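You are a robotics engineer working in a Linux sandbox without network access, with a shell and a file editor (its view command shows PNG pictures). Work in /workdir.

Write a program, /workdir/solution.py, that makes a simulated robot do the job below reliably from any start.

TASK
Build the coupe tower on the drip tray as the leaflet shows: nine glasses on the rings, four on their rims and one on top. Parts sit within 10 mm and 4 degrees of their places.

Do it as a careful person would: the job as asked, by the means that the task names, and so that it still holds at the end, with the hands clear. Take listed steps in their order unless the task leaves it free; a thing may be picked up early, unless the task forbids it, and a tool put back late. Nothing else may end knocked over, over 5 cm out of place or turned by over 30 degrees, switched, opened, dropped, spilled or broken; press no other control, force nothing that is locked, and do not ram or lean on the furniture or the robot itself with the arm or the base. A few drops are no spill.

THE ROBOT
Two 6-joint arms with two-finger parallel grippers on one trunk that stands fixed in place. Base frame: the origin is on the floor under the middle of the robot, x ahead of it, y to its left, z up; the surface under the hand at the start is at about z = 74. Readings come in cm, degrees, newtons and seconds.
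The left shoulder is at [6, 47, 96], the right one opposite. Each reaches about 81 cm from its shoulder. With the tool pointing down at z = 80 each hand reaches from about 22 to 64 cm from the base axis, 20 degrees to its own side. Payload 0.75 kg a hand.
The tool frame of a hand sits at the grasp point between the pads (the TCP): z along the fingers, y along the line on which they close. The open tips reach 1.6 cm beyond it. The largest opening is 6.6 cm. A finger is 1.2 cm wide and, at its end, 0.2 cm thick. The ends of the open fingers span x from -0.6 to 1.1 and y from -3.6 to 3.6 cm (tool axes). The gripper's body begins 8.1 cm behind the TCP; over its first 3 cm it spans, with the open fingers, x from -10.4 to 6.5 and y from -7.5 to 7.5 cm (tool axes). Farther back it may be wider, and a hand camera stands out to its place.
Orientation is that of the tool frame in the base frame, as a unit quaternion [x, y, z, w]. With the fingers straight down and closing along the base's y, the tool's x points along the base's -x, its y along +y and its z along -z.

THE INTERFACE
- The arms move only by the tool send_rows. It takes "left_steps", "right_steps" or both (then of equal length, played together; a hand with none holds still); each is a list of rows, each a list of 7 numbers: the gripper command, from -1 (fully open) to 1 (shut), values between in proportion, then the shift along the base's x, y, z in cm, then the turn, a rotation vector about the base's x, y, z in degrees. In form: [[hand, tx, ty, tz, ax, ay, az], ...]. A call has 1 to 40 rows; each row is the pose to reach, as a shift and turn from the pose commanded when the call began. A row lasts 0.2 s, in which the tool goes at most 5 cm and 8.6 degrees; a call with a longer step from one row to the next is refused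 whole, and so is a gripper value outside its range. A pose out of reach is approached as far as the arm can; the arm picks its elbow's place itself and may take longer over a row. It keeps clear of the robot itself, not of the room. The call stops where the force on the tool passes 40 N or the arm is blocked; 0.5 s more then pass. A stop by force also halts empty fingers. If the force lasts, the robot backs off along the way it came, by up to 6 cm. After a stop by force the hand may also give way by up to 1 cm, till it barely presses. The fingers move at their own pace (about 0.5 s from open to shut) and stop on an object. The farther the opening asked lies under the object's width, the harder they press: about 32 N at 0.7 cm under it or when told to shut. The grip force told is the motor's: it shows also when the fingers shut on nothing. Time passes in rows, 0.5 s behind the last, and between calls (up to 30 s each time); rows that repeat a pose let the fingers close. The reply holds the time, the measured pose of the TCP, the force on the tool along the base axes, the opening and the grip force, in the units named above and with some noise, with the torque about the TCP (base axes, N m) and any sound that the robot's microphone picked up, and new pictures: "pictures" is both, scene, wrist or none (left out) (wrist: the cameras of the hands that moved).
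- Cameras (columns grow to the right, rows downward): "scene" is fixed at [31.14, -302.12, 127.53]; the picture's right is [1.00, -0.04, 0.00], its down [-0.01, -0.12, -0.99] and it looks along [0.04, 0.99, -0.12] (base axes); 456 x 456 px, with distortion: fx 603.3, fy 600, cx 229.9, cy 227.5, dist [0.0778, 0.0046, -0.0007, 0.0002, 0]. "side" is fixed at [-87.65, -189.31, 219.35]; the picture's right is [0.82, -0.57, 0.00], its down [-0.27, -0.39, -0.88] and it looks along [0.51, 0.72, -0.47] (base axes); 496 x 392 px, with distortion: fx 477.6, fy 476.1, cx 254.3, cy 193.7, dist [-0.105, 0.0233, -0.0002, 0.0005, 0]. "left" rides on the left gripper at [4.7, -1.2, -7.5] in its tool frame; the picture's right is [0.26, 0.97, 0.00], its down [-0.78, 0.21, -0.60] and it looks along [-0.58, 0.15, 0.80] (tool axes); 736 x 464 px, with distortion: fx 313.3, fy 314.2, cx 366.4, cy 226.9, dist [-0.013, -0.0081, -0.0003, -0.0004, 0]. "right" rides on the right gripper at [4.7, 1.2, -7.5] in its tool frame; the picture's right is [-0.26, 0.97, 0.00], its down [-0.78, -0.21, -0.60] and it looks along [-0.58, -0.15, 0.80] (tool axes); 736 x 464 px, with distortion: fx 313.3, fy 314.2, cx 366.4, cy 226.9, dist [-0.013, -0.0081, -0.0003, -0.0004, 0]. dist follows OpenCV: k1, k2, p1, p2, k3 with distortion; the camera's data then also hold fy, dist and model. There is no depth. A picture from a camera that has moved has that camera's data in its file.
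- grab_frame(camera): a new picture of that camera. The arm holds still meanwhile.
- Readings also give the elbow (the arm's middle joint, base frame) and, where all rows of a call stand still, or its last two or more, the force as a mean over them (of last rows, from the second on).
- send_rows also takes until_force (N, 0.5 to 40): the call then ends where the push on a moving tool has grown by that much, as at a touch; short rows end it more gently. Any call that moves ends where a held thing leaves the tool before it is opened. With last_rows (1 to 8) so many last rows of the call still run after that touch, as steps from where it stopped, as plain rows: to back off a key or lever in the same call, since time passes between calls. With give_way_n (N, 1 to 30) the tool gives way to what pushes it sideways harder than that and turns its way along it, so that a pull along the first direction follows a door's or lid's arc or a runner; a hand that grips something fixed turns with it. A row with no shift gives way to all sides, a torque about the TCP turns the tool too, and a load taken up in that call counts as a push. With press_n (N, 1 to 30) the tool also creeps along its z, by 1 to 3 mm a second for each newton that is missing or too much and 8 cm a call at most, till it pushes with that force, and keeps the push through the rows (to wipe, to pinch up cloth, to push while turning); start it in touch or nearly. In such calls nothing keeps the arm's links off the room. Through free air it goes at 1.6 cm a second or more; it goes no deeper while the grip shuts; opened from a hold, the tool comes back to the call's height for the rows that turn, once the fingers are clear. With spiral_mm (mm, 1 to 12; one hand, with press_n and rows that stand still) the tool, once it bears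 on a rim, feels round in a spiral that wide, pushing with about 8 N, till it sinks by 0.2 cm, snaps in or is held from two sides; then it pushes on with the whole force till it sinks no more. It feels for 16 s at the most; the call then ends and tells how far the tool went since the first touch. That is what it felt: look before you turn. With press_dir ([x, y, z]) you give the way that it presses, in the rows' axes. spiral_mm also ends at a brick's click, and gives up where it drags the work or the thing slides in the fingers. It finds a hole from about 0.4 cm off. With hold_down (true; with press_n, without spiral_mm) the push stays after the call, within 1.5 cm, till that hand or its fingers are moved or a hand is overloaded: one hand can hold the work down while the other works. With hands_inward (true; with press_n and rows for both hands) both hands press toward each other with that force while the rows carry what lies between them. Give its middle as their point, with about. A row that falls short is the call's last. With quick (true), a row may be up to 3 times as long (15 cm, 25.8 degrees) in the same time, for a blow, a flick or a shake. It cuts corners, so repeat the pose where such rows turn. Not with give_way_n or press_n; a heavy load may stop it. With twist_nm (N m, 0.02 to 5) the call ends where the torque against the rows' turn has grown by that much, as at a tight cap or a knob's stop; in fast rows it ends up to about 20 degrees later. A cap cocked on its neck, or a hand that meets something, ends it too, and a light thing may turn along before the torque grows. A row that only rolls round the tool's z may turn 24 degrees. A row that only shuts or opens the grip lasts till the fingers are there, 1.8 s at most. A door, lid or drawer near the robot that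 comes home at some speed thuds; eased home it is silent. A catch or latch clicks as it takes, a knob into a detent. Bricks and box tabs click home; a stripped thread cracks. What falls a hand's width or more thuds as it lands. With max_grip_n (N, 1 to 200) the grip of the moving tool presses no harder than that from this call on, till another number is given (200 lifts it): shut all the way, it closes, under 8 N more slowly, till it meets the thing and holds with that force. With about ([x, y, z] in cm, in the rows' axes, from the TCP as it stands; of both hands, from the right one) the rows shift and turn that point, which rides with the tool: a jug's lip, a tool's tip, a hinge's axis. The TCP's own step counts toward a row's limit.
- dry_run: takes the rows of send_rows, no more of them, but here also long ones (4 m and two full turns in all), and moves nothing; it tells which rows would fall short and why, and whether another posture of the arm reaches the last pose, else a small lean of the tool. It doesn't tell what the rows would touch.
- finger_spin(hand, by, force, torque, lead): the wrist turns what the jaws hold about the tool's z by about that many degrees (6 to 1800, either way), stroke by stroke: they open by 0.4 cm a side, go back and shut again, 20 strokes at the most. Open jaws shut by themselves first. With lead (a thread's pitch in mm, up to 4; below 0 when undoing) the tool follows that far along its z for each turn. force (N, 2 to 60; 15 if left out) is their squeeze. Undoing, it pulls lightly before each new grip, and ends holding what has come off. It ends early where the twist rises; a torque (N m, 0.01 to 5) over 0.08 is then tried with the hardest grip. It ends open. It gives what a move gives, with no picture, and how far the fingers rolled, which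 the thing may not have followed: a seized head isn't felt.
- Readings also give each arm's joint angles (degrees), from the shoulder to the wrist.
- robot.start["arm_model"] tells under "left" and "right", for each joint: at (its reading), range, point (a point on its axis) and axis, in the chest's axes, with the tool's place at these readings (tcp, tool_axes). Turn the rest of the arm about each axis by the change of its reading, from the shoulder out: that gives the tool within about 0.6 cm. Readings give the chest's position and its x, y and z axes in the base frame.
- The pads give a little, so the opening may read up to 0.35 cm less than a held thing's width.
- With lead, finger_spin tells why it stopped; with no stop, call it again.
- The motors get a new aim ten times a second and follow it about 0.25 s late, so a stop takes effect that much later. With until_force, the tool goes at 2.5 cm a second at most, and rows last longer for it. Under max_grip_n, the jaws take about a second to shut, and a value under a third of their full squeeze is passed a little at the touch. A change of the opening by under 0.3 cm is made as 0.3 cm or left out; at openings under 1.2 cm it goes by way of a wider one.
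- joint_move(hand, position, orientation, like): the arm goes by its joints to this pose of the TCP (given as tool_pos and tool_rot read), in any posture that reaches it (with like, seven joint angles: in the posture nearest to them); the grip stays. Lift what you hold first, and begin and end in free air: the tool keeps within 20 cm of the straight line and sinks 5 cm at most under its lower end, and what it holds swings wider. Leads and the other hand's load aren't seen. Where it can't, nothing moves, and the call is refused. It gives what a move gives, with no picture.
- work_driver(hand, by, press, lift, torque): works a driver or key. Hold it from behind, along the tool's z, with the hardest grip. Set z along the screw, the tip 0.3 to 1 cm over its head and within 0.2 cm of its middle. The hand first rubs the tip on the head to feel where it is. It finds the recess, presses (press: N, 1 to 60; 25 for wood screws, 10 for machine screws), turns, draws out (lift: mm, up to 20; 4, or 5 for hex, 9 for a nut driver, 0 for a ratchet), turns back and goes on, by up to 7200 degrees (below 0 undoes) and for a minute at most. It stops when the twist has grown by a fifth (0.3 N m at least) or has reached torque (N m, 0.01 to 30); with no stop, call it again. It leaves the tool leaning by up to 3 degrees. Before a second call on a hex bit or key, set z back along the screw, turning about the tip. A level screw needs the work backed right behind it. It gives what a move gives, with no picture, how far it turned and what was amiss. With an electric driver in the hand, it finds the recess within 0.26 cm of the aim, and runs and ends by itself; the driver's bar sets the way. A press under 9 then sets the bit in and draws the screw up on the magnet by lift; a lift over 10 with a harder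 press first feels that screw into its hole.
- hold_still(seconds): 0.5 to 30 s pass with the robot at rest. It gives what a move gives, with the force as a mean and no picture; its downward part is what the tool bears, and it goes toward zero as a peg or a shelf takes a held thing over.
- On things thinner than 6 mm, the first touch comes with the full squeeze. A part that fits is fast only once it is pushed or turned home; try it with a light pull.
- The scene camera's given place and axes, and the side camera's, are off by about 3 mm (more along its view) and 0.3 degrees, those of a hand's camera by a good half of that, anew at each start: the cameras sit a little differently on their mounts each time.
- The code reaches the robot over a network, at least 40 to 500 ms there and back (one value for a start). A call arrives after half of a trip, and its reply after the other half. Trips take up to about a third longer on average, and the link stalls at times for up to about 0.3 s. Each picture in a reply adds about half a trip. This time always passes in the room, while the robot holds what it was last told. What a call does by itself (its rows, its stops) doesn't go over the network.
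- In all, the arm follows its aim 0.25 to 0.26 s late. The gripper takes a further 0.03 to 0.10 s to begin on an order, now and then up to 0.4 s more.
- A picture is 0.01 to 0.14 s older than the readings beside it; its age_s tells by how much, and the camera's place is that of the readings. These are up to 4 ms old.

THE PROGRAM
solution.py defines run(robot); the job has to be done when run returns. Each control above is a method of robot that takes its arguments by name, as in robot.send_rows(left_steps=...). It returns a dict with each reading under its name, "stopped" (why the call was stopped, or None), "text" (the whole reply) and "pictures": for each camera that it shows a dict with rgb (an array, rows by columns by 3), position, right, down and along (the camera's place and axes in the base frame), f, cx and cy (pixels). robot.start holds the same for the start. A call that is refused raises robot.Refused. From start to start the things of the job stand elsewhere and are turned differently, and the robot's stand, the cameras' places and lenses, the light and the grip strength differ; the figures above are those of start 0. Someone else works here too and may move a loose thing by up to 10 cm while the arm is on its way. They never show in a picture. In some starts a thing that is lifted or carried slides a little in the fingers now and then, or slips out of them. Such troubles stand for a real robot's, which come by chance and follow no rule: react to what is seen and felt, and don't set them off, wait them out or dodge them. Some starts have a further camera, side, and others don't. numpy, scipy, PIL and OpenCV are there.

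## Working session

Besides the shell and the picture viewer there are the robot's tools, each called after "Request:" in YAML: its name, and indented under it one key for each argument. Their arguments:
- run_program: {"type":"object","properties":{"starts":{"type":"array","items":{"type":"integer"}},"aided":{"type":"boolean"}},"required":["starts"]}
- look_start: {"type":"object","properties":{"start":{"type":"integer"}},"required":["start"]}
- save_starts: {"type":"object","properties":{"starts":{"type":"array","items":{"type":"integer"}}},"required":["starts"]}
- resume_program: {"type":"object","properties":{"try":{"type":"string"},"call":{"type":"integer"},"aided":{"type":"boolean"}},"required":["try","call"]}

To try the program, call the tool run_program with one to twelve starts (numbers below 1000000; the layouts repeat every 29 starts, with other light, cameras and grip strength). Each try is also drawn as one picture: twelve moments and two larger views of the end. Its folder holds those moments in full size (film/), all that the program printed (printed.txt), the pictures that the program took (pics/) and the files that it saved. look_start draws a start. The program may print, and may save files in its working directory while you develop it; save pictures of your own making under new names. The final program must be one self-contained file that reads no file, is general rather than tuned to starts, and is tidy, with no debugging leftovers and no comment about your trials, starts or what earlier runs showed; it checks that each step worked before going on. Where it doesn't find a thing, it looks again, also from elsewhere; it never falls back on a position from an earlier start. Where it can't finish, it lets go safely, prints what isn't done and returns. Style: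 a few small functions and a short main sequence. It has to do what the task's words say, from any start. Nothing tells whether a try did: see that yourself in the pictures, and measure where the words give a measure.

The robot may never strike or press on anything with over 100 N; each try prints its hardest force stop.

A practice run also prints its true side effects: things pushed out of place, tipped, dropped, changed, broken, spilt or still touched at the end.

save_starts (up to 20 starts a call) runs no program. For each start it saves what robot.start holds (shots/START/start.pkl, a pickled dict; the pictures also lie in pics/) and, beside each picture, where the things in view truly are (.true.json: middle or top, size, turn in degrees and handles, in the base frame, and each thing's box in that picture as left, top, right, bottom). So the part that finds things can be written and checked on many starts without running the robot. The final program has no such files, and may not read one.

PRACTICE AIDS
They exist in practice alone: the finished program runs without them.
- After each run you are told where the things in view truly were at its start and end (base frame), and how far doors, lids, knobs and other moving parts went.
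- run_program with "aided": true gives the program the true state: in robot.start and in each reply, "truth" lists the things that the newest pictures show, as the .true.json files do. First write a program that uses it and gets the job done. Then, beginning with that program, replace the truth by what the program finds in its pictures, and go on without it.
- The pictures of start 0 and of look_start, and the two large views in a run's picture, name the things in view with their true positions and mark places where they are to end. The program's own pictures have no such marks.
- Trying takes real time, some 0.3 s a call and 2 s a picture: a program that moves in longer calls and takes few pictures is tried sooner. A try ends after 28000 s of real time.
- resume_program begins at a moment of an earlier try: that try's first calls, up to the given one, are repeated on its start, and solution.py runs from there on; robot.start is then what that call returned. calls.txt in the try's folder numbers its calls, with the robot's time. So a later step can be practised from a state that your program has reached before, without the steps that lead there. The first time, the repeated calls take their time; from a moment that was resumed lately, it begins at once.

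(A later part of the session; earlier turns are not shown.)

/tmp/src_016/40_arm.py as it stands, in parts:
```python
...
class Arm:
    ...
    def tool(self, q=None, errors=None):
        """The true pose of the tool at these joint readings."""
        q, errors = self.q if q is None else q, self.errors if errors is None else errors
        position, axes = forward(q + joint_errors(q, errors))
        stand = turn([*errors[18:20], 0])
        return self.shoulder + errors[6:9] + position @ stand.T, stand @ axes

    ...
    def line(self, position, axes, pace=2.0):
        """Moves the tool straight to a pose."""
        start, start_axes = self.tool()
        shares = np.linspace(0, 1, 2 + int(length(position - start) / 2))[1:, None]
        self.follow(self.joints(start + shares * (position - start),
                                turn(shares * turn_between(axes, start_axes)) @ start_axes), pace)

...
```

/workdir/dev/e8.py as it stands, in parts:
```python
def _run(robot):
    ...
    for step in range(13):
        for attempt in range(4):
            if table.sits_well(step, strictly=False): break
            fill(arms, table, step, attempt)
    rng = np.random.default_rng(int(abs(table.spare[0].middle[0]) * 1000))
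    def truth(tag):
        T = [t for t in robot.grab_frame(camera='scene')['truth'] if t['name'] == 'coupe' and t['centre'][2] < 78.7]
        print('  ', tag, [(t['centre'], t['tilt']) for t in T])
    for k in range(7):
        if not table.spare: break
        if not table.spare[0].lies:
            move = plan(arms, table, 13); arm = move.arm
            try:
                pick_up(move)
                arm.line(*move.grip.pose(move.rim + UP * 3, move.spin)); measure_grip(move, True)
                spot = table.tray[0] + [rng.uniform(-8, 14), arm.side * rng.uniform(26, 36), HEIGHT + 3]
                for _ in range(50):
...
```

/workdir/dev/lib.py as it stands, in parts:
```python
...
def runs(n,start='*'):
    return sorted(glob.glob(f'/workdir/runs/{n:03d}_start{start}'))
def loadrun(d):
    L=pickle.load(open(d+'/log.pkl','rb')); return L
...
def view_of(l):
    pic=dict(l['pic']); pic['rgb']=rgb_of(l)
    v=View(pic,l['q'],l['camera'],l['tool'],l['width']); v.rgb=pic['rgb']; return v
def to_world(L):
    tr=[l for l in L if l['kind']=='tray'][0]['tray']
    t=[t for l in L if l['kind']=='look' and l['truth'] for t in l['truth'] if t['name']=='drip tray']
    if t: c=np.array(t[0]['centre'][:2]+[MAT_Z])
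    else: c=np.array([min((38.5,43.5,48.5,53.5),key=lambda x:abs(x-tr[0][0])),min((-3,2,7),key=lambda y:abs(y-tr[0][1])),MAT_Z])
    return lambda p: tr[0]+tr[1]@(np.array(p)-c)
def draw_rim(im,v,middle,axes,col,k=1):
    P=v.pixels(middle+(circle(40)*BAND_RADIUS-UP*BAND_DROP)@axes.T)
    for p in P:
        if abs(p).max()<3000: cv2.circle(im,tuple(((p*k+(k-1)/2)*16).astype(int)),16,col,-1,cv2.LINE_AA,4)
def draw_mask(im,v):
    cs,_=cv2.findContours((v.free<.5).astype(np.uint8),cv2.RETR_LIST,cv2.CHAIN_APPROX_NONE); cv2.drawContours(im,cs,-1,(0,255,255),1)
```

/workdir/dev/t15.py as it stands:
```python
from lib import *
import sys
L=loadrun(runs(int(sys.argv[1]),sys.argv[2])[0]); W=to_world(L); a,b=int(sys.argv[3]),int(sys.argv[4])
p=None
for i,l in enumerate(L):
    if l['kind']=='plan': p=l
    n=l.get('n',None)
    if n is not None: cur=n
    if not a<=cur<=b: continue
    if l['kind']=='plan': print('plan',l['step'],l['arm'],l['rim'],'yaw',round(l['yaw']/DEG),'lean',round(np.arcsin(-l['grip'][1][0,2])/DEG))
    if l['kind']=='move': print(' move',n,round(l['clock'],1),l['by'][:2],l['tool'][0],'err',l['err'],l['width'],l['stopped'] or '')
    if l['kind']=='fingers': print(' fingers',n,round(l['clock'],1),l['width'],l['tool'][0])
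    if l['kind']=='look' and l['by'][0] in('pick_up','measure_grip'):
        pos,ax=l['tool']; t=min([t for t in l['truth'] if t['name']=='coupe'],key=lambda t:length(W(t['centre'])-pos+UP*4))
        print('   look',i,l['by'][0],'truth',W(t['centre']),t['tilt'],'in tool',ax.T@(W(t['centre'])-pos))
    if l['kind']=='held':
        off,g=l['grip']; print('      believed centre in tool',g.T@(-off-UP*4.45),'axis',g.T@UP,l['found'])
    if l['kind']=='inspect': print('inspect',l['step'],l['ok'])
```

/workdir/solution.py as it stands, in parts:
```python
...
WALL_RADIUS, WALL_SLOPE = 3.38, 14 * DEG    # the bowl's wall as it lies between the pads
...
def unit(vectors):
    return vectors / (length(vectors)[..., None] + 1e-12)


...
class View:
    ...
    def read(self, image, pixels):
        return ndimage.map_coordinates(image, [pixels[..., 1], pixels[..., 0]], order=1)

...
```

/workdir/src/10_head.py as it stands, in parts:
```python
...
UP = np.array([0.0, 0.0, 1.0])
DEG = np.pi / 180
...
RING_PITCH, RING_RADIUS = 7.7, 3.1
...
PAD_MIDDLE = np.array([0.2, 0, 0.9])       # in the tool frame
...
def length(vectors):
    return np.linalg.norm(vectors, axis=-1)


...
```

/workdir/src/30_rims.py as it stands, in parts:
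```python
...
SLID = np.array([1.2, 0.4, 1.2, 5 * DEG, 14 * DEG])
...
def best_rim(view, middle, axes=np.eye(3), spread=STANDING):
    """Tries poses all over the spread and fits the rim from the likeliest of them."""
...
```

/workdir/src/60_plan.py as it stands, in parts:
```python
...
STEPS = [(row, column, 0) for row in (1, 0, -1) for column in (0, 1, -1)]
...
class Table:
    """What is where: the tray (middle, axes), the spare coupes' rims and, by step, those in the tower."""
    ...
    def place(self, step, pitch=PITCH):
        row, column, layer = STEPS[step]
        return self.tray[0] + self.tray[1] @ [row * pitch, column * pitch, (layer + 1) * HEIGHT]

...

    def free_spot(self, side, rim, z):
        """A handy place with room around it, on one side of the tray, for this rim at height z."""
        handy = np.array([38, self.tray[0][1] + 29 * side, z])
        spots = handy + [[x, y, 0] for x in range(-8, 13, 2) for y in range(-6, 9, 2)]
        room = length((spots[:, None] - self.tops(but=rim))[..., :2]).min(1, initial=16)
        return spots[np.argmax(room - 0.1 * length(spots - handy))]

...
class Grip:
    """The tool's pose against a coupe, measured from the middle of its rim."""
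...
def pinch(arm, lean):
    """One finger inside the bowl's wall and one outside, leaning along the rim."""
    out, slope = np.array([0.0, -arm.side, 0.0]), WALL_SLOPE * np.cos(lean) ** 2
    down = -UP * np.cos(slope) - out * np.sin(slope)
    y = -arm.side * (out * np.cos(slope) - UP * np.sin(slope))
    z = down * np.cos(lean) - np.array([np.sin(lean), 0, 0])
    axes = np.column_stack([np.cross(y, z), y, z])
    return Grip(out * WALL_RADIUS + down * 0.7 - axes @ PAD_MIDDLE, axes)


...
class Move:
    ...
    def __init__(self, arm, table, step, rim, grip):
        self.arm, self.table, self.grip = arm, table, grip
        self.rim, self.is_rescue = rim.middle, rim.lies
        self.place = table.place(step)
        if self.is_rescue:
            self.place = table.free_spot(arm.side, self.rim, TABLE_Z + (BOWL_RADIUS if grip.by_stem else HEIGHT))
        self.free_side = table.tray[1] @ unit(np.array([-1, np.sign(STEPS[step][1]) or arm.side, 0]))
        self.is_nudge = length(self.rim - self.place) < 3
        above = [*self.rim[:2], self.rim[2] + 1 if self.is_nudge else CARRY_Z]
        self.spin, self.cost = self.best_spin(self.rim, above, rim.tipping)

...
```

```bash
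cd /workdir/dev; cat > t28.py <<'E'
from lib import *
L=loadrun(runs(int(sys.argv[1]),sys.argv[2])[0]); W=to_world(L); a=int(sys.argv[3]); last=None
for i,l in enumerate(L):
    if l['kind']=='plan' and l['step']>=a: print(i,'plan',l['step'],l['arm'],l['rim'].round(1),(l['spin']/DEG).round(),'lean',round(np.arcsin(-l['grip'][1][0,2])/DEG),'cost',round(l['cost']),l['place'].round(1),'call',L[i+1]['n'])
    if l['kind']=='look' and l['by'][1]=='inspect': last=[(W(t['centre']).round(1).tolist(),t['tilt']) for t in l['truth'] if t['name']=='coupe' and (t['centre'][2]>79 or t['tilt']>0)]
    if l['kind']=='inspect' and l['step']>=a: print('    inspect',{k:v['middle'].round(1).tolist() for k,v in l['tower'].items() if k>8},'TRUE',last)
E
python3 t28.py 18 19 9 | cut -c1-330
```

```text
452 plan 9 right [ 57.8 -36.4  82.9] [  0.   0. -16.] lean -51 cost 4 [52.4 11.2 92.2] call 378
    inspect {} TRUE []
504 plan 9 right [ 40.2 -36.5  82.8] [  0.   0. -18.] lean -51 cost 4 [52.4 11.2 92.2] call 427
    inspect {} TRUE []
556 plan 9 right [ 41.1 -36.6  82.7] [  0.   0. -74.] lean -51 cost 4 [52.4 11.2 92.2] call 476
    inspect {} TRUE []
608 plan 9 right [ 58.2 -36.   83. ] [  0.   0. -16.] lean -51 cost 10 [52.4 11.2 92.2] call 525
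    inspect {} TRUE []
660 plan 10 left [51.7 36.2 82.7] [  0.   0. -13.] lean -12 cost 0 [52.3  3.3 92.2] call 574
    inspect {10: [52.1, 3.2, 92.1]} TRUE [([52.1, 3.2, 87.8], 0)]
699 plan 11 right [ 41.5 -36.8  82.8] [   0.    0. -110.] lean -37 cost 5 [44.5 11.4 92.2] call 605
    inspect {11: [44.6, 11.0, 92.2], 10: [52.1, 3.2, 92.1]} TRUE [([52.1, 3.2, 87.8], 0), ([44.6, 11.1, 87.8], 0)]
738 plan 12 left [41.8 37.1 82.7] [ -0.   0. -15.] lean 0 cost 0 [44.4  3.5 92.2] call 637
    inspect {12: [44.4, 3.4, 92.1], 10: [52.1, 3.2, 92.1], 11: [44.6, 11.0, 92.2]} TRUE [([44.3, 3.4, 87.8], 0), ([52.1, 3.2, 87.8], 0), ([44.6, 11.1, 87.8], 0)]
777 plan 13 left [47.1 46.8 82.9] [-0.  0. -0.] lean -12 cost 0 [ 48.4   7.3 101.2] call 669
828 plan 13 left [43.2 46.9 82.9] [-0.  0. -0.] lean -12 cost 0 [ 48.4   7.3 101.2] call 718
879 plan 13 left [59.6 41.8 83. ] [ -0.   0. -34.] lean -12 cost 1 [ 48.4   7.3 101.2] call 767
930 plan 13 right [ 58.7 -35.5  82.9] [  0.   0. -51.] lean -37 cost 13 [ 48.4   7.3 101.2] call 816
981 plan 13 right [ 45.1 -24.5  77.7] [-52.  85. -33.] lean -44 cost 3 [ 38.  -21.7  82.9] call 865
1044 plan 13 right [ 38.  -21.6  82.7] [ 0.  0. 10.] lean -37 cost 2 [ 48.4   7.3 101.2] call 922
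1095 plan 13 right [ 60.7 -19.1  77.7] [28. 85. 14.] lean -90 cost 1 [ 38.  -21.7  77.7] call 971
1148 plan 13 right [ 38.8 -21.5  77.7] [-84.  85.  87.] lean 44 cost 3 [ 38.  -21.7  82.9] call 1018
1211 plan 13 right [ 37.6 -21.7  82.8] [ 0.  0. 11.] lean -37 cost 2 [ 48.4   7.3 101.2] call 1074
1262 plan 9 left [51.7 34.9 77.7] [-48.  85. -48.] lean -90 cost 0 [38.  36.3 77.7] call 1123
    inspect {10: [52.1, 3.2, 92.1], 11: [44.6, 11.0, 92.2], 12: [44.4, 3.4, 92.1]} TRUE [([44.3, 3.4, 87.8], 0), ([52.1, 3.2, 87.8], 0), ([36.0, 32.3, 77.3], 85), ([44.6, 11.1, 87.8], 0)]
1323 plan 9 left [37.6 36.4 77.7] [68. 85. 66.] lean -44 cost 3 [38.  36.3 82.9] call 1176
    inspect {10: [52.1, 3.2, 92.1], 11: [44.6, 11.0, 92.2], 12: [44.4, 3.4, 92.1]} TRUE [([44.3, 3.4, 87.8], 0), ([52.1, 3.2, 87.8], 0), ([44.6, 11.1, 87.8], 0)]
1394 plan 9 left [38.  36.  82.7] [ -0.   0. -19.] lean 0 cost 0 [52.4 11.2 92.2] call 1239
    inspect {9: [52.4, 10.9, 92.1], 10: [51.1, 3.7, 92.0], 12: [43.9, 2.0, 92.3]} TRUE [([43.9, 1.9, 87.8], 0), ([51.0, 3.8, 87.8], 0), ([52.4, 11.0, 87.8], 0), ([40.0, 7.0, 79.0], 1), ([44.6, 15.6, 82.6], 0)]
```

```bash
cd /workdir/dev; python3 t15.py 18 19 378 390 | cut -c1-150; cat t25.py; python3 - <<'E'
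from lib import *
# how far the coupe is pushed between the look at back=2.2 and the look at back=0, by lean
rows=[]
for r in (9,10,11,13,15,16,17,18):
  for d in runs(r):
    try: L=loadrun(d)
    except Exception: continue
    W=to_world(L)
    for i,l in enumerate(L):
        if l['kind']!='plan': continue
        looks=[]
        for m in L[i+1:i+16]:
            if m['kind']=='plan': break
            if m['kind']=='look' and m['by'][0]=='pick_up': looks.append(m)
        if len(looks)<4 or not looks[0]['truth']: continue
        def tr(m): return min([t for t in m['truth'] if t['name']=='coupe'],key=lambda t:length(W(t['centre'])-l['rim']+UP*4))
        a,b=tr(looks[-2]),tr(looks[-1]); rows.append((round(np.arcsin(-l['grip'][1][0,2])/DEG),a['tilt']>45,length(np.array(a['centre'])-b['centre'])))
for k in sorted({r[:2] for r in rows},key=lambda k:k[::-1]):
    v=np.array([r[2] for r in rows if r[:2]==k]); print(k,len(v),np.sort(v)[::-1][:12])
E
```

```text
 fingers 378 520.5 2.25 [ 35.76 -38.22 109.8 ]
 move 379 524.2 ['pick_up', 'bring'] [ 44.08 -31.97  92.7 ] err [-0.19  0.02 -0.7 ] 2.25 
 move 380 526.1 ['line', 'pick_up'] [ 51.66 -30.25  88.53] err [ 0.01  0.22 -0.07] 2.25 
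   look 456 pick_up truth [ 57.83 -36.36  78.4 ] 0 in tool [ 3.2  -3.14 12.5 ]
 move 382 528.1 ['line', 'pick_up'] [ 55.34 -31.96  85.21] err [ 0.13 -0.22 -0.2 ] 2.25 
   look 458 pick_up truth [ 57.83 -36.36  78.4 ] 0 in tool [ 3.15 -2.84  7.27]
 move 384 529.8 ['line', 'pick_up'] [ 56.36 -32.28  84.22] err [-0.12 -0.03 -0.05] 2.25 
   look 460 pick_up truth [ 57.83 -36.36  78.4 ] 0 in tool [ 3.07 -2.87  5.82]
 move 386 531.5 ['line', 'pick_up'] [ 57.49 -32.47  83.56] err [-0.01  0.09  0.2 ] 2.25 
 move 387 532.6 ['line', 'pick_up'] [ 58.23 -32.68  83.39] err [0.22 0.08 0.47] 2.25 
   look 463 pick_up truth [ 58.43 -36.38  78.5 ] 1 in tool [ 3.2  -3.01  4.16]
 fingers 389 534.3 2.25 [ 58.25 -32.69  83.32]
 move 390 535.6 ['line', 'let_go'] [ 57.42 -32.4   83.75] err [-0.09  0.02 -0.19] 2.25 
from lib import *
import sys
def desc(off,ax):
    lean=np.arcsin(-ax[0,2])/DEG; g=ax.T
    return f"rim in tool {g@(-off)} axis in tool {g@UP}"
for d in runs(int(sys.argv[1])):
    L=loadrun(d); on=False
    for l in L:
        if l['kind']=='plan':
            lean=np.arcsin(-l['grip'][1][0,2])/DEG; on=abs(lean)>40
            if on: print(d[-8:],'rights' if l.get('rights') else 'stand',l['arm'],round(lean),desc(*l['grip']))
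        if on and l['kind']=='held': print('      ',l['found'],desc(*l['grip']))
        if on and l['kind']=='fingers' and l['by'][0]=='pick_up' and l['width']<1: print('       width',l['width'])
(-51, False) 5 [1.   0.65 0.61 0.61 0.  ]
(-44, False) 3 [0.14 0.   0.  ]
(-37, False) 14 [0. 0. 0. 0. 0. 0. 0. 0. 0. 0. 0. 0.]
(-30, False) 11 [0. 0. 0. 0. 0. 0. 0. 0. 0. 0. 0.]
(-22, False) 21 [0. 0. 0. 0. 0. 0. 0. 0. 0. 0. 0. 0.]
(-12, False) 59 [0. 0. 0. 0. 0. 0. 0. 0. 0. 0. 0. 0.]
(0, False) 545 [0. 0. 0. 0. 0. 0. 0. 0. 0. 0. 0. 0.]
(12, False) 4 [0. 0. 0. 0.]
(22, False) 3 [0. 0. 0.]
(-44, True) 4 [0. 0. 0. 0.]
(44, True) 19 [0.67 0.42 0.33 0.24 0.24 0.22 0.2  0.14 0.1  0.1  0.1  0.  ]
(51, True) 4 [0.62 0.42 0.37 0.24]
(58, True) 1 [0.61]
```

```bash
cd /workdir/dev; cat > t29.py <<'E'
from lib import *
rows={}
for r in map(int,sys.argv[1:]):
  for d in runs(r):
    try: L=loadrun(d)
    except Exception: continue
    p=None
    for l in L:
        if l['kind']=='plan': p=l
        if l['kind']=='fingers' and l['by'][0]=='pick_up': w=l['width']
        if l['kind']=='held' and p is not None and l['found']:
            side=1 if p['arm']=='left' else -1
            def desc(off,ax):
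                g=ax.T; rim=g@(-off)-PAD_MIDDLE; up=g@UP
                ang=np.arctan2(up[0],-up[2]); t=np.array([np.cos(ang),0,np.sin(ang)]); n=np.array([np.sin(ang),0,-np.cos(ang)])
                return [ang/DEG,np.arcsin(up[1]*side)/DEG,rim@t,rim[1]*side,rim@n]
            lean=round(np.arcsin(-p['grip'][1][0,2])/DEG)
            rows.setdefault((bool(p.get('rights')),lean),[]).append(desc(*p['grip'])+desc(*l['grip'])+[w]); p=None
print('lean slope tang radial high | the same as held | width')
for k in sorted(rows):
    v=np.array(rows[k]); print(k,len(v),np.median(v,0),'sd',v.std(0)[5:10])
E
python3 t29.py 10 11 13 15 16 17 18
```

```text
lean slope tang radial high | the same as held | width
(False, -51) 1 [-51.     5.54  -0.     3.36   0.37 -47.64   8.89   0.38   3.32  -0.27   0.46] sd [0. 0. 0. 0. 0.]
(False, -44) 3 [-44.     7.24   0.     3.35   0.27 -39.9   11.06   0.3    3.36  -0.02   0.5 ] sd [1.08 1.4  0.09 0.04 0.17]
(False, -37) 14 [-37.     8.93  -0.     3.34   0.18 -35.14  11.04   0.17   3.3   -0.12   0.42] sd [0.83 2.29 0.11 0.04 0.18]
(False, -30) 11 [-30.    10.5   -0.     3.32   0.08 -28.56  11.65   0.1    3.28  -0.09   0.3 ] sd [0.41 1.57 0.11 0.03 0.15]
(False, -22) 21 [-22.    12.04  -0.     3.31  -0.   -21.35  12.63   0.15   3.3   -0.13   0.31] sd [0.57 1.4  0.09 0.03 0.13]
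(False, -12) 59 [-12.    13.39   0.     3.29  -0.08 -11.45  13.09   0.11   3.26  -0.08   0.3 ] sd [0.8  0.56 0.12 0.04 0.1 ]
(False, 0) 539 [ 0.   14.    0.    3.28 -0.12  0.94 13.53  0.12  3.29 -0.05  0.32] sd [0.75 0.51 0.12 0.04 0.1 ]
(False, 12) 4 [12.   13.39  0.    3.29 -0.08 12.58 13.67  0.1   3.31 -0.19  0.33] sd [0.74 1.01 0.07 0.02 0.2 ]
(False, 22) 3 [22.   12.04  0.    3.31 -0.   22.15 10.45  0.09  3.23  0.03  0.32] sd [0.83 0.63 0.01 0.04 0.08]
(True, -44) 4 [-44.     7.24   0.     3.35   0.27 -39.62   9.92   0.21   3.31  -0.12   0.41] sd [3.17 2.99 0.09 0.03 0.24]
(True, 44) 18 [44.    7.24  0.    3.35  0.27 42.26  9.74 -0.06  3.28 -0.47  0.48] sd [1.57 1.48 0.1  0.03 0.24]
(True, 51) 3 [51.    5.54  0.    3.36  0.37 47.45  9.02 -0.17  3.31 -0.56  0.36] sd [0.97 0.42 0.09 0.03 0.05]
(True, 58) 1 [58.    3.93 -0.    3.37  0.47 54.3   8.2  -0.04  3.3  -0.78  0.4 ] sd [0. 0. 0. 0. 0.]
```

```bash
cd /workdir; python3 - <<'E'
def sub(f,a,b):
    s=open(f).read(); assert s.count(a)==1,(f,a,s.count(a)); open(f,'w').write(s.replace(a,b))
sub('src/60_plan.py','''    """One finger inside the bowl's wall and one outside, leaning along the rim."""
''','''    """One finger inside the bowl's wall and one outside. Leaning along the rim, they reach on to keep off it."""
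''')
sub('src/60_plan.py','''    return Grip(out * WALL_RADIUS + down * 0.7 - axes @ PAD_MIDDLE, axes)
''','''    onward = np.array([-0.45 * np.tan(lean) * abs(np.tan(lean)), 0, 0])
    return Grip(out * WALL_RADIUS + down * 0.7 + onward - axes @ PAD_MIDDLE, axes)
''')
sub('src/60_plan.py','''        self.free_side = table.tray[1] @ unit(np.array([-1, np.sign(STEPS[step][1]) or arm.side, 0]))
''','''        self.free_side = table.free_side(step, arm.side)
''')
sub('src/60_plan.py','''    def free_spot(self''','''    def free_side(self, step, side):
        """The way from a step's place toward the robot and outward, as far as no neighbour stands there."""
        row, column, layer = STEPS[step]
        taken, outward = [STEPS[other] for other in self.tower], np.sign(column) or side
        is_free = [(row - 1, column, layer) not in taken, (row, column + outward, layer) not in taken, False]
        return self.tray[1] @ unit(np.array([-1, outward, 0]) * is_free)

    def free_spot(self''')
E
cat > dev/e10.py <<'E'

_grips, _plan2, WANT = grips, plan, [0]
def grips(arm, rim):
    if rim.lies: return _grips(arm, rim)
    return [(c if WANT[0] is None else abs(np.arcsin(-g.axes[0, 2]) / DEG - WANT[0]) * 1.5, g) for c, g in _grips(arm, rim)]
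def plan(arms, table, step):
    WANT[0] = (-51, -58, -44)[step % 3] if step < 13 else None
    return _plan2(arms, table, step)
E
dev/build.sh; cat dev/e8.py dev/e10.py >> solution.py; sed -i 's/for k in range(7):/for k in range(5):/' solution.py
cat > dev/t30.py <<'E'
from lib import *
rows=[]
for r in map(int,sys.argv[1:]):
  for d in runs(r):
    try: L=loadrun(d)
    except Exception: continue
    W=to_world(L)
    for i,l in enumerate(L):
        if l['kind']!='plan': continue
        looks=[]
        for m in L[i+1:i+16]:
            if m['kind']=='plan': break
            if m['kind']=='look' and m['by'][0]=='pick_up': looks.append(m)
        if len(looks)<4 or not looks[0]['truth']: continue
        def tr(m): return min([t for t in m['truth'] if t['name']=='coupe'],key=lambda t:length(W(t['centre'])-l['rim']+UP*4))
        a,b=tr(looks[-2]),tr(looks[-1]); rows.append((round(np.arcsin(-l['grip'][1][0,2])/DEG),a['tilt']>45,length(np.array(a['centre'])-b['centre'])))
for k in sorted({r[:2] for r in rows},key=lambda k:k[::-1]):
    v=np.array([r[2] for r in rows if r[:2]==k]); print(k,len(v),np.sort(v)[::-1][:12])
E
```

```text
1100 solution.py
```

Request:
run_program:
  starts: [19,6,22]
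  aided: true

```text
start 19: the program ran to its end; ended at 1365 s after 996 calls; force stops 0; side effects: none; picture: runs/019_start19/film.png
truly, at the start (base frame, cm): coupe middle [36.4, 26.1, 78.4], turned 85.0 degrees; coupe middle [47.3, 26.0, 78.4], turned 87.0 degrees; coupe middle [56.5, 26.5, 78.4], turned 90.0 degrees; coupe middle [41.3, 36.7, 78.4], turned 91.0 degrees; coupe middle [51.2, 36.0, 78.4], turned 91.0 degrees; coupe middle [66.1, 36.8, 78.4], turned 96.0 degrees; coupe middle [46.5, 46.5, 78.4], turned 93.0 degrees; coupe middle [58.8, -36.5, 78.4], turned 179.0 degrees; coupe middle [41.0, -12.7, 78.4], turned 92.0 degrees; coupe middle [56.0, -11.8, 78.4], turned 79.0 degrees; coupe middle [36.9, -23.1, 78.4], turned 105.0 degrees; coupe middle [49.9, -23.2, 78.4], turned 68.0 degrees; coupe middle [63.4, -26.5, 78.4], turned 97.0 degrees; coupe middle [41.1, -37.0, 78.4], turned -136.0 degrees; absinthe glass middle [35.5, -57.0, 79.0], turned 90.0 degrees; absinthe glass middle [45.0, -57.0, 79.0], turned 90.0 degrees
truly, at the end (base frame, cm): coupe middle [52.4, 10.8, 87.8], turned 70.0 degrees; coupe middle [56.3, 14.9, 78.9], turned -19.0 degrees; coupe middle [40.5, 14.8, 78.9], turned -10.0 degrees; coupe middle [48.4, 14.7, 78.9], turned 72.0 degrees; coupe middle [44.6, 10.8, 87.8], turned 53.0 degrees; coupe middle [55.9, 6.5, 78.9], turned 91.0 degrees; coupe middle [37.2, 35.4, 78.4], turned 155.0 degrees; coupe middle [52.3, 3.0, 87.8], turned -103.0 degrees; coupe middle [48.6, 6.8, 78.9], turned 161.0 degrees; coupe middle [56.2, -1.0, 78.9], turned 156.0 degrees; coupe middle [40.8, -1.1, 78.9], turned -168.0 degrees; coupe middle [40.5, 7.0, 78.9], turned 133.0 degrees; coupe middle [48.5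, -1.2, 78.9], turned 132.0 degrees; coupe middle [44.4, 3.0, 87.8], turned -62.0 degrees; absinthe glass middle [36.7, -47.5, 79.0], turned 90.0 degrees; absinthe glass middle [46.2, -47.5, 79.0], turned 90.0 degrees
survey 12 views 14 spare
unseen in hand, call 94
unseen in hand, call 96
unseen in hand, call 98
unseen in hand, call 100
unseen in hand, call 102
slid 104 [-0.19 -0.51  0.6 ]
Trying again: a coupe is not where it was.
survey 12 views 11 spare
slid 240 [-0.11  0.28 -0.06]
Trying again: a coupe is not where it was.
survey 12 views 10 spare
Trying again: a coupe is not where it was.
survey 12 views 10 spare
unseen in hand, call 364
slid 366 [ 0.08 -0.44  0.36]
slid 368 [-0.29 -0.09  0.46]
slid 407 [ 0.35 -0.04 -0.25]
unseen in hand, call 539
slid 597 [-0.2  -0.23  0.27]
unseen in hand, call 626
slid 630 [-0.2   0.24 -0.03]
slid 632 [-0.08  0.3  -0.13]
   dropped [([48.5, 38.4, 77.3], 85)]
survey 12 views 1 spare ('lying', [53.2, 37.6, 77.7], 0.34)
shifts left [53.2 37.6 77.7] [-16.  85. -16.] lean -90 cost 0 call 692
   moved True width 0.67 [([38.0, 31.4, 77.3], 85)]
survey 12 views 1 spare ('lying', [37.6, 36.1, 77.7], 0.5)
rights left [37.6 36.1 77.7] [100.  85. -68.] lean 44 cost 3 call 739
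   moved True width 0.55 [([37.0, 35.6, 78.4], 0)]
survey 12 views 1 spare
   dropped [([38.2, 38.2, 78.4], 0)]
survey 12 views 1 spare
   dropped [([45.1, 42.5, 77.3], 85)]
survey 12 views 1 spare ('lying', [43.9, 46.9, 77.7], 0.52)
shifts left [43.9 46.9 77.7] [112.  85. 112.] lean -90 cost 0 call 893
   moved True width 0.64 [([39.4, 31.6, 77.3], 85)]
survey 12 views 1 spare ('lying', [38.5, 36.4, 77.7], 0.48)
rights left [38.5 36.4 77.7] [108.  85. -60.] lean 44 cost 3 call 939
   moved True width 0.57 [([37.2, 35.4, 78.4], 0)]
survey 12 views 1 spare
Not done no coupe can be brought to the next place
SCORE 14 worst 10.43 tilt 0 tray [48.5, 7.0, 74.8]

start 6: the program ran to its end; ended at 2031 s after 1315 calls; force stops 0; side effects: none; picture: runs/019_start6/film.png
truly, at the start (base frame, cm): coupe middle [34.9, 28.0, 78.4], turned 99.0 degrees; coupe middle [56.8, 45.7, 78.4], turned 159.0 degrees; coupe middle [57.2, 25.0, 78.4], turned 90.0 degrees; coupe middle [45.6, 25.6, 78.4], turned 85.0 degrees; coupe middle [57.6, 35.1, 78.4], turned 90.0 degrees; coupe middle [77.0, 38.8, 78.4], turned -5.0 degrees; coupe middle [38.8, 45.6, 78.4], turned -87.0 degrees; coupe middle [37.0, -10.9, 78.4], turned 90.0 degrees; coupe middle [51.7, -11.7, 78.4], turned 89.0 degrees; coupe middle [54.6, -31.5, 78.4], turned -99.0 degrees; coupe middle [39.7, -20.0, 78.4], turned 180.0 degrees; coupe middle [51.3, -21.7, 78.4], turned 90.0 degrees; coupe middle [72.2, -26.8, 78.4], turned -152.0 degrees; coupe middle [34.7, -38.0, 78.4], turned 73.0 degrees; drip tray middle [48.5, 7.0, 74.8], turned -90.0 degrees; tower leaflet middle [75.1, 8.1, 87.3], turned -94.0 degrees
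truly, at the end (base frame, cm): coupe middle [52.6, 10.8, 87.8], turned 83.0 degrees; coupe middle [40.3, 14.9, 78.9], turned 53.0 degrees; coupe middle [56.9, 14.8, 78.9], turned -45.0 degrees; coupe middle [48.6, 14.6, 78.9], turned -33.0 degrees; coupe middle [44.5, 11.1, 87.8], turned 107.0 degrees; coupe middle [56.6, 6.8, 78.9], turned 6.0 degrees; coupe middle [48.4, 6.8, 96.7], turned -174.0 degrees; coupe middle [48.3, -1.0, 78.9], turned 157.0 degrees; coupe middle [48.3, 6.8, 78.9], turned -170.0 degrees; coupe middle [52.5, 3.1, 87.8], turned -26.0 degrees; coupe middle [40.5, 7.0, 78.9], turned -147.0 degrees; coupe middle [40.6, -0.7, 78.9], turned -165.0 degrees; coupe middle [56.4, -1.0, 78.9], turned -137.0 degrees; coupe middle [44.3, 3.2, 87.8], turned 153.0 degrees; absinthe glass middle [36.7, -47.5, 79.0], turned 90.0 degrees; absinthe glass middle [46.2, -47.5, 79.0], turned 90.0 degrees
survey 12 views 14 spare
slid 96 [-0.25 -0.37 -0.04]
slid 129 [-0.09 -0.33 -0.09]
slid 131 [-0.37 -0.23  0.43]
Trying again: a coupe is not where it was.
survey 12 views 11 spare
Trying again: a coupe is not where it was.
survey 12 views 11 spare
Trying again: a coupe is not where it was.
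survey 12 views 11 spare
slid 369 [-0.13 -0.31 -0.09]
unseen in hand, call 473
unseen in hand, call 535
unseen in hand, call 537
unseen in hand, call 539
unseen in hand, call 541
unseen in hand, call 543
unseen in hand, call 545
survey 12 views 5 spare ('lying', [56.2, 28.4, 77.7], 0.23)
shifts left [56.2 28.4 77.7] [84. 85. 77.] lean -90 cost 31 call 584
survey 12 views 5 spare ('lying', [33.7, 31.1, 77.7], 0.21)
rights left [33.7 31.1 77.7] [112.  85. -51.] lean 44 cost 3 call 636
slid 652 [ 0.49 -0.23  0.36]
survey 12 views 5 spare
unseen in hand, call 718
unseen in hand, call 720
unseen in hand, call 722
Trying again: the right arm stopped: stopped in row 5 (right hand): the held thing left the tool; the commanded pose is now the measured one.
survey 12 views 4 spare
Trying again: the left arm stopped: stopped in row 5 (left hand): the held thing left the tool; the commanded pose is now the measured one.
survey 12 views 3 spare
unseen in hand, call 882
slid 884 [-0.11 -0.79  0.38]
unseen in hand, call 886
   dropped [([49.2, 42.8, 78.4], 0)]
survey 12 views 1 spare
   dropped [([47.3, 40.1, 77.3], 85)]
survey 12 views 1 spare ('lying', [49.3, 44.9, 77.7], 0.46)
shifts left [49.3 44.9 77.7] [56. 85. 56.] lean -90 cost 0 call 1030
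   moved True width 0.64 [([37.9, 31.2, 77.3], 85)]
survey 12 views 1 spare ('lying', [35.8, 35.9, 77.7], 0.43)
rights left [35.8 35.9 77.7] [116.  85. -48.] lean 44 cost 3 call 1076
   moved True width 0.44 [([37.7, 36.3, 78.4], 0)]
survey 12 views 1 spare
   dropped [([42.9, 42.6, 77.3], 85)]
survey 12 views 1 spare ('lying', [45.4, 46.7, 77.7], 0.43)
shifts left [45.4 46.7 77.7] [48. 85. 48.] lean -90 cost 0 call 1181
   moved True width 0.64 [([39.6, 32.1, 77.3], 85)]
survey 12 views 1 spare ('lying', [37.9, 37.1, 77.7], 0.48)
rights left [37.9 37.1 77.7] [108.  85. -59.] lean 44 cost 3 call 1227
   moved True width 0.4 [([38.3, 36.5, 78.4], 0)]
survey 12 views 1 spare
SCORE 14 worst 0.71 tilt 0 tray [48.5, 7.0, 74.8]

start 22: the program ran to its end; ended at 2072 s after 1746 calls; force stops 0; side effects: coupe broken; picture: runs/019_start22/film.png
truly, at the start (base frame, cm): coupe middle [38.4, 20.0, 78.4], turned 87.0 degrees; coupe middle [53.1, 20.4, 78.4], turned 79.0 degrees; coupe middle [68.6, 38.8, 78.4], turned 149.0 degrees; coupe middle [42.9, 31.3, 78.4], turned 90.0 degrees; coupe middle [54.9, 30.9, 78.4], turned 76.0 degrees; coupe middle [71.4, 18.4, 78.4], turned 4.0 degrees; coupe middle [42.5, 42.8, 78.4], turned -123.0 degrees; coupe middle [38.4, -16.7, 78.4], turned 84.0 degrees; coupe middle [51.1, -16.7, 78.4], turned 79.0 degrees; coupe middle [53.1, -43.4, 78.4], turned -163.0 degrees; coupe middle [44.4, -28.0, 78.4], turned 66.0 degrees; coupe middle [68.2, -38.8, 78.4], turned -82.0 degrees; coupe middle [41.4, -41.9, 78.4], turned 83.0 degrees; coupe middle [55.7, -29.0, 78.4], turned 89.0 degrees; drip tray middle [53.5, 2.0, 74.8], turned -90.0 degrees; absinthe glass middle [41.7, -52.5, 79.0], turned 90.0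 degrees
truly, at the end (base frame, cm): coupe middle [57.3, 5.8, 87.8], turned 64.0 degrees; coupe middle [61.4, 9.9, 78.9], turned -20.0 degrees; coupe middle [39.1, 26.7, 77.3], turned -170.0 degrees; coupe middle [45.5, 9.9, 78.9], turned 15.0 degrees; coupe middle [49.5, 6.0, 87.8], turned 30.0 degrees; coupe middle [61.5, 1.2, 78.9], turned -12.0 degrees; coupe middle [-787.2, 1059.7, -6003.0], turned -62.0 degrees; coupe middle [45.3, 2.1, 78.9], turned 95.0 degrees; coupe middle [61.0, -6.0, 78.9], turned 169.0 degrees; coupe middle [57.3, -2.0, 87.8], turned -59.0 degrees; coupe middle [53.6, 1.8, 78.9], turned 25.0 degrees; coupe middle [53.6, -5.7, 78.9], turned -32.0 degrees; coupe middle [49.4, -2.0, 87.8], turned 157.0 degrees; coupe middle [45.3, -6.1, 78.9], turned -168.0 degrees; absinthe glass middle [41.7, -52.5, 79.0], turned 90.0 degrees; absinthe glass middle [51.2, -52.5, 79.0], turned 90.0 degrees
n in hand, call 134
unseen in hand, call 190
unseen in hand, call 192
unseen in hand, call 194
unseen in hand, call 196
unseen in hand, call 198
unseen in hand, call 200
Trying again: the right hand does not get where it should be.
unseen in hand, call 206
unseen in hand, call 208
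unseen in hand, call 210
unseen in hand, call 212
unseen in hand, call 218
unseen in hand, call 220
unseen in hand, call 222
unseen in hand, call 224
unseen in hand, call 230
unseen in hand, call 232
unseen in hand, call 234
unseen in hand, call 236
survey 12 views 11 spare
slid 293 [-0.32  0.27  0.31]
slid 299 [-0.26  0.12  0.2 ]
Trying again: a coupe is not where it was.
survey 12 views 10 spare
Trying again: a coupe is not where it was.
survey 12 views 10 spare
Trying again: a coupe is not where it was.
survey 12 views 10 spare
Trying again: a coupe is not where it was.
survey 12 views 10 spare
slid 594 [-0.37 -0.48 -0.01]
unseen in hand, call 602
unseen in hand, call 660
unseen in hand, call 662
unseen in hand, call 664
unseen in hand, call 666
unseen in hand, call 668
slid 670 [-0.13 -0.37  0.52]
slid 696 [-0.28  0.52 -0.15]
slid 725 [-0.25 -0.54 -0.22]
   dropped [([50.8, 35.2, 77.3], 85), ([42.5, 42.8, 78.4], 0)]
survey 12 views 2 spare ('lying', [55.3, 32.9, 77.7], 0.43)
   dropped [([47.7, 26.0, 77.2], 85), ([55.5, 32.2, 77.3], 85)]
survey 12 views 2 spare ('lying', [54.1, 34.7, 77.7], 0.46) ('lying', [51.7, 22.4, 77.7], 0.36)
rights left [54.1 34.7 77.7] [108.  85. -70.] lean 44 cost 3 call 869
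   moved True width 0.44 [([47.7, 26.0, 77.2], 85), ([-787.2, 1059.7, -6003.0], 133)]
survey 72 views 1 spare ('lying', [51.7, 22.1, 77.7], 0.36)
shifts left [51.7 22.1 77.7] [-32.  85. -32.] lean -90 cost 0 call 1050
   moved True width 0.64 [([37.3, 26.5, 77.3], 85), ([-787.2, 1059.7, -6003.0], 133)]
survey 72 views 1 spare ('lying', [37.9, 29.3, 77.7], 0.27)
rights left [37.9 29.3 77.7] [ 84.  85. -85.] lean 44 cost 3 call 1221
   moved True width 0.51 [([37.8, 31.2, 78.4], 0), ([-787.2, 1059.7, -6003.0], 133)]
survey 72 views 1 spare
   dropped [([54.0, 37.8, 77.3], 85), ([-787.2, 1059.7, -6003.0], 133)]
survey 72 views 1 spare ('lying', [58.6, 36.2, 77.7], 0.44)
shifts left [58.6 36.2 77.7] [ 0. 85.  0.] lean -90 cost 0 call 1574
   moved True width 0.67 [([39.1, 26.7, 77.3], 85), ([-787.2, 1059.7, -6003.0], 133)]
survey 72 views 1 spare ('lying', [37.9, 29.3, 77.7], 0.25)
Not done no coupe can be brought to the next place
SCORE 14 worst 10.4 tilt 133 tray [53.5, 2.0, 74.8]
```

```bash
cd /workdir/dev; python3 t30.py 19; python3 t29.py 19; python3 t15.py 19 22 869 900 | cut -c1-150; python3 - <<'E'
from lib import *
L=loadrun(runs(19,19)[0]); W=to_world(L)
l=[l for l in L if l['kind']=='inspect'][-1]; t=Table(); t.tray=[l for l in L if l['kind']=='tray'][0]['tray']
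for k,v in sorted(l['tower'].items()): print(k,v['middle']-t.place(k,RING_PITCH),round(v['tilt']/DEG,1))
E
```

```text
(-58, False) 5 [0. 0. 0. 0. 0.]
(-51, False) 15 [0. 0. 0. 0. 0. 0. 0. 0. 0. 0. 0. 0.]
(-44, False) 27 [0. 0. 0. 0. 0. 0. 0. 0. 0. 0. 0. 0.]
(-37, False) 4 [0. 0. 0. 0.]
(-30, False) 3 [0. 0. 0.]
(-12, False) 6 [0. 0. 0. 0. 0. 0.]
(0, False) 1 [0.]
(44, True) 7 [0.14 0.   0.   0.   0.   0.   0.  ]
lean slope tang radial high | the same as held | width
(False, -51) 8 [-51.     5.54   0.69   3.36   0.37 -48.69   9.42   0.49   3.31  -0.04   0.46] sd [0.86 1.7  0.1  0.03 0.14]
(False, -44) 27 [-44.     7.24   0.42   3.35   0.27 -42.23   9.68   0.26   3.29  -0.04   0.46] sd [0.98 1.69 0.08 0.03 0.17]
(False, -37) 4 [-37.     8.93   0.26   3.34   0.18 -36.09   8.79   0.06   3.27   0.02   0.42] sd [0.83 2.96 0.05 0.01 0.24]
(False, -30) 3 [-30.    10.5    0.15   3.32   0.08 -28.48  13.5    0.1    3.31  -0.17   0.39] sd [0.5  0.13 0.04 0.02 0.03]
(False, -12) 6 [-12.    13.39   0.02   3.29  -0.08 -11.36  13.33   0.13   3.31  -0.03   0.36] sd [0.49 0.76 0.11 0.04 0.09]
(False, 0) 1 [ 0.   14.    0.    3.28 -0.12  1.18 14.07 -0.04  3.26 -0.17  0.3 ] sd [0. 0. 0. 0. 0.]
(True, 44) 7 [44.    7.24 -0.42  3.35  0.27 42.34  8.59 -0.35  3.28 -0.12  0.48] sd [1.91 1.31 0.13 0.04 0.27]
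 move 869 1053.8 ['park', 'survey'] [ 37.27 -40.45 108.97] err [-0.11 -0.06  0.13] 2.28 
plan 13 left [54.11 34.7  77.7 ] yaw -70 lean 44
 fingers 870 1058.7 2.25 [ 36.77  37.26 109.22]
 move 871 1061.9 ['pick_up', 'bring'] [48.42 38.99 93.92] err [-0.17  0.17 -1.06] 2.25 
 move 872 1063.7 ['line', 'pick_up'] [48.64 38.89 84.89] err [ 0.05  0.07 -0.04] 2.25 
   look 1009 pick_up truth [55.6  30.72 77.3 ] 85 in tool [-2.88  2.87 12.45]
 move 874 1065.2 ['line', 'pick_up'] [50.89 36.   81.41] err [ 0.41 -0.12  0.26] 2.25 
   look 1011 pick_up truth [55.6  30.72 77.3 ] 85 in tool [-2.5   2.28  7.38]
 move 876 1066.6 ['line', 'pick_up'] [50.84 35.19 79.82] err [-0.03  0.1  -0.02] 2.25 
   look 1013 pick_up truth [55.6  30.72 77.3 ] 85 in tool [-3.05  2.66  5.62]
 move 878 1068.0 ['line', 'pick_up'] [51.23 34.22 78.72] err [ 0.05 -0.07 -0.02] 2.25 
 move 879 1069.0 ['line', 'pick_up'] [51.33 33.87 78.12] err [ 0.    0.   -0.08] 2.25 
   look 1016 pick_up truth [55.6  30.72 77.3 ] 85 in tool [-3.06  2.68  3.38]
 fingers 881 1070.6 0.44 [51.4  33.86 78.1 ]
 move 882 1072.2 ['line', 'carry'] [51.14 33.74 80.02] err [-0.26 -0.12 -0.08] 0.44 
   look 1019 measure_grip truth [55.31 30.41 79.2 ] 85 in tool [-3.12  2.58  3.46]
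      believed centre in tool [-3.12  2.7   3.58] axis [ 0.71  0.12 -0.69] True
 move 884 1074.8 ['line', 'carry'] [51.27 34.09 95.33] err [-0.1   0.14 -0.06] 0.44 
   look 1022 measure_grip truth [55.4  30.82 94.3 ] 82 in tool [-3.1   2.55  3.47]
      believed centre in tool [-3.13  2.67  3.61] axis [ 0.71  0.12 -0.69] True
 move 887 1085.8 ['carry', 'bring'] [26.13 35.27 85.91] err [ 0.13 -0.19  0.07] 0.41 
   look 1025 measure_grip truth [29.17 36.24 81.7 ] 2 in tool [-3.02  2.49  3.53]
      believed centre in tool [-3.17  2.64  3.64] axis [ 0.71  0.13 -0.69] True
 move 889 1087.4 ['line', 'lower'] [26.62 34.9  84.15] err [ 0.06 -0.03  0.07] 0.41 
   look 1028 measure_grip truth [29.67 35.84 79.9 ] 2 in tool [-3.06  2.49  3.54]
      believed centre in tool [-3.16  2.64  3.66] axis [ 0.71  0.13 -0.69] True
 move 891 1088.8 ['line', 'lower'] [26.74 34.81 83.27] err [-0.01  0.1  -0.01] 0.41 
   look 1031 measure_grip truth [29.77 35.74 79.  ] 3 in tool [-3.09  2.49  3.54]
      believed centre in tool [-3.15  2.65  3.67] axis [ 0.71  0.13 -0.69] True
 move 893 1090.0 ['line', 'lower'] [26.84 34.58 82.78] err [-0.01 -0.02 -0.  ] 0.41 
   look 1034 measure_grip truth [29.87 35.44 78.6 ] 2 in tool [-3.03  2.47  3.47]
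      believed centre in tool [-3.15  2.65  3.68] axis [ 0.71  0.13 -0.69] True
 fingers 895 1091.6 2.32 [26.95 34.44 82.74]
 move 896 1092.8 ['line', 'let_go'] [26.88 33.53 83.57] err [-0.08 -0.18  0.14] 2.32 
 move 897 1094.0 ['line', 'let_go'] [26.87 32.34 84.76] err [-0.1   0.07 -0.05] 2.32 
 move 898 1095.5 ['line', 'let_go'] [27.   27.96 88.93] err [-0.02  0.04 -0.01] 2.32 
 move 899 1099.0 ['park', '_run'] [ 36.96  37.37 108.77] err [-0.02  0.01  0.2 ] 2.32 
0 [-0.3  -0.47 -0.06] 1.3
1 [ 0.01 -0.    0.1 ] 1.2
2 [ 0.1  -0.44 -0.19] 1.4
3 [ 0.08 -0.14  0.04] 1.1
4 [-0.1  -0.02 -0.02] 1.3
5 [-0.03 -0.56 -0.03] 0.6
6 [-0.35 -0.05 -0.14] 1.7
7 [-0.32  0.06 -0.06] 1.1
8 [-0.07 -0.5  -0.03] 1.0
9 [ 0.15 -0.02 -0.22] 1.2
10 [-0.16 -0.26 -0.03] 0.5
11 [-0.1  -0.06 -0.01] 1.0
12 [-0.19 -0.09 -0.17] 1.2
```

```bash
cd /workdir/dev; python3 - <<'E'
from lib import *
st={}; ims=[]
for d in runs(19):
    L=loadrun(d)
    for l in L:
        if l['kind']=='plan': lean=(bool(l['rights']),round(np.arcsin(-l['grip'][1][0,2])/DEG)); k=0
        if l['kind']=='held' and lean[1]!=-90:
            st.setdefault(lean,[]).append(l['found']); k+=1
            if not l['found'] and k==2 and len(ims)<4 and L[l['look']]['kind']=='look':
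                v=view_of(L[l['look']]); off,ax=l['old']; g=v.tool[1]@ax.T; mid=v.tool[0]-g@off
                r=best_rim(v,mid,g,SLID); print(lean,round(r.in_view,2),round(r.traced,2)); im=v.rgb.copy(); draw_rim(im,v,mid,g,(0,255,0)); draw_mask(im,v); ims.append(im)
for k in sorted(st): print(k,len(st[k]),np.mean(st[k]).round(2))
# table edge: plan view from survey pictures
L=loadrun(runs(19,22)[0]); V=[view_of(l) for l in L if l['kind']=='look' and l['by'][1]=='survey' or l['kind']=='look' and 'survey' in l['by']][:12]
tr=[l for l in L if l['kind']=='tray'][0]['tray']; c=np.array([tr[0][0]-35,tr[0][1]-70,74.0]); acc=0; n=0
for v in V:
    P=[v.plan(v.rgb[...,k].astype(np.float32),c,(300,560),0.25) for k in range(3)]; w=P[0][1][...,None]; acc=acc+np.stack([p[0] for p in P],-1)*w; n=n+w
im=(acc/np.maximum(n,1)).astype(np.uint8).copy()
for x in range(-30,40,10): cv2.putText(im,str(x),(0,int((x+35)*4)+4),0,.4,(255,255,0)); cv2.line(im,(25,(x+35)*4),(45,(x+35)*4),(255,255,0))
from PIL import Image
top=np.hstack(ims[:2]); Image.fromarray(np.vstack([top,cv2.resize(im,(1472,789))])).save('v.png')
E
```

```text
Still running in the background as job /tmp/bash_jobs.1000/9f4b09df090e (pid 5811).
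```

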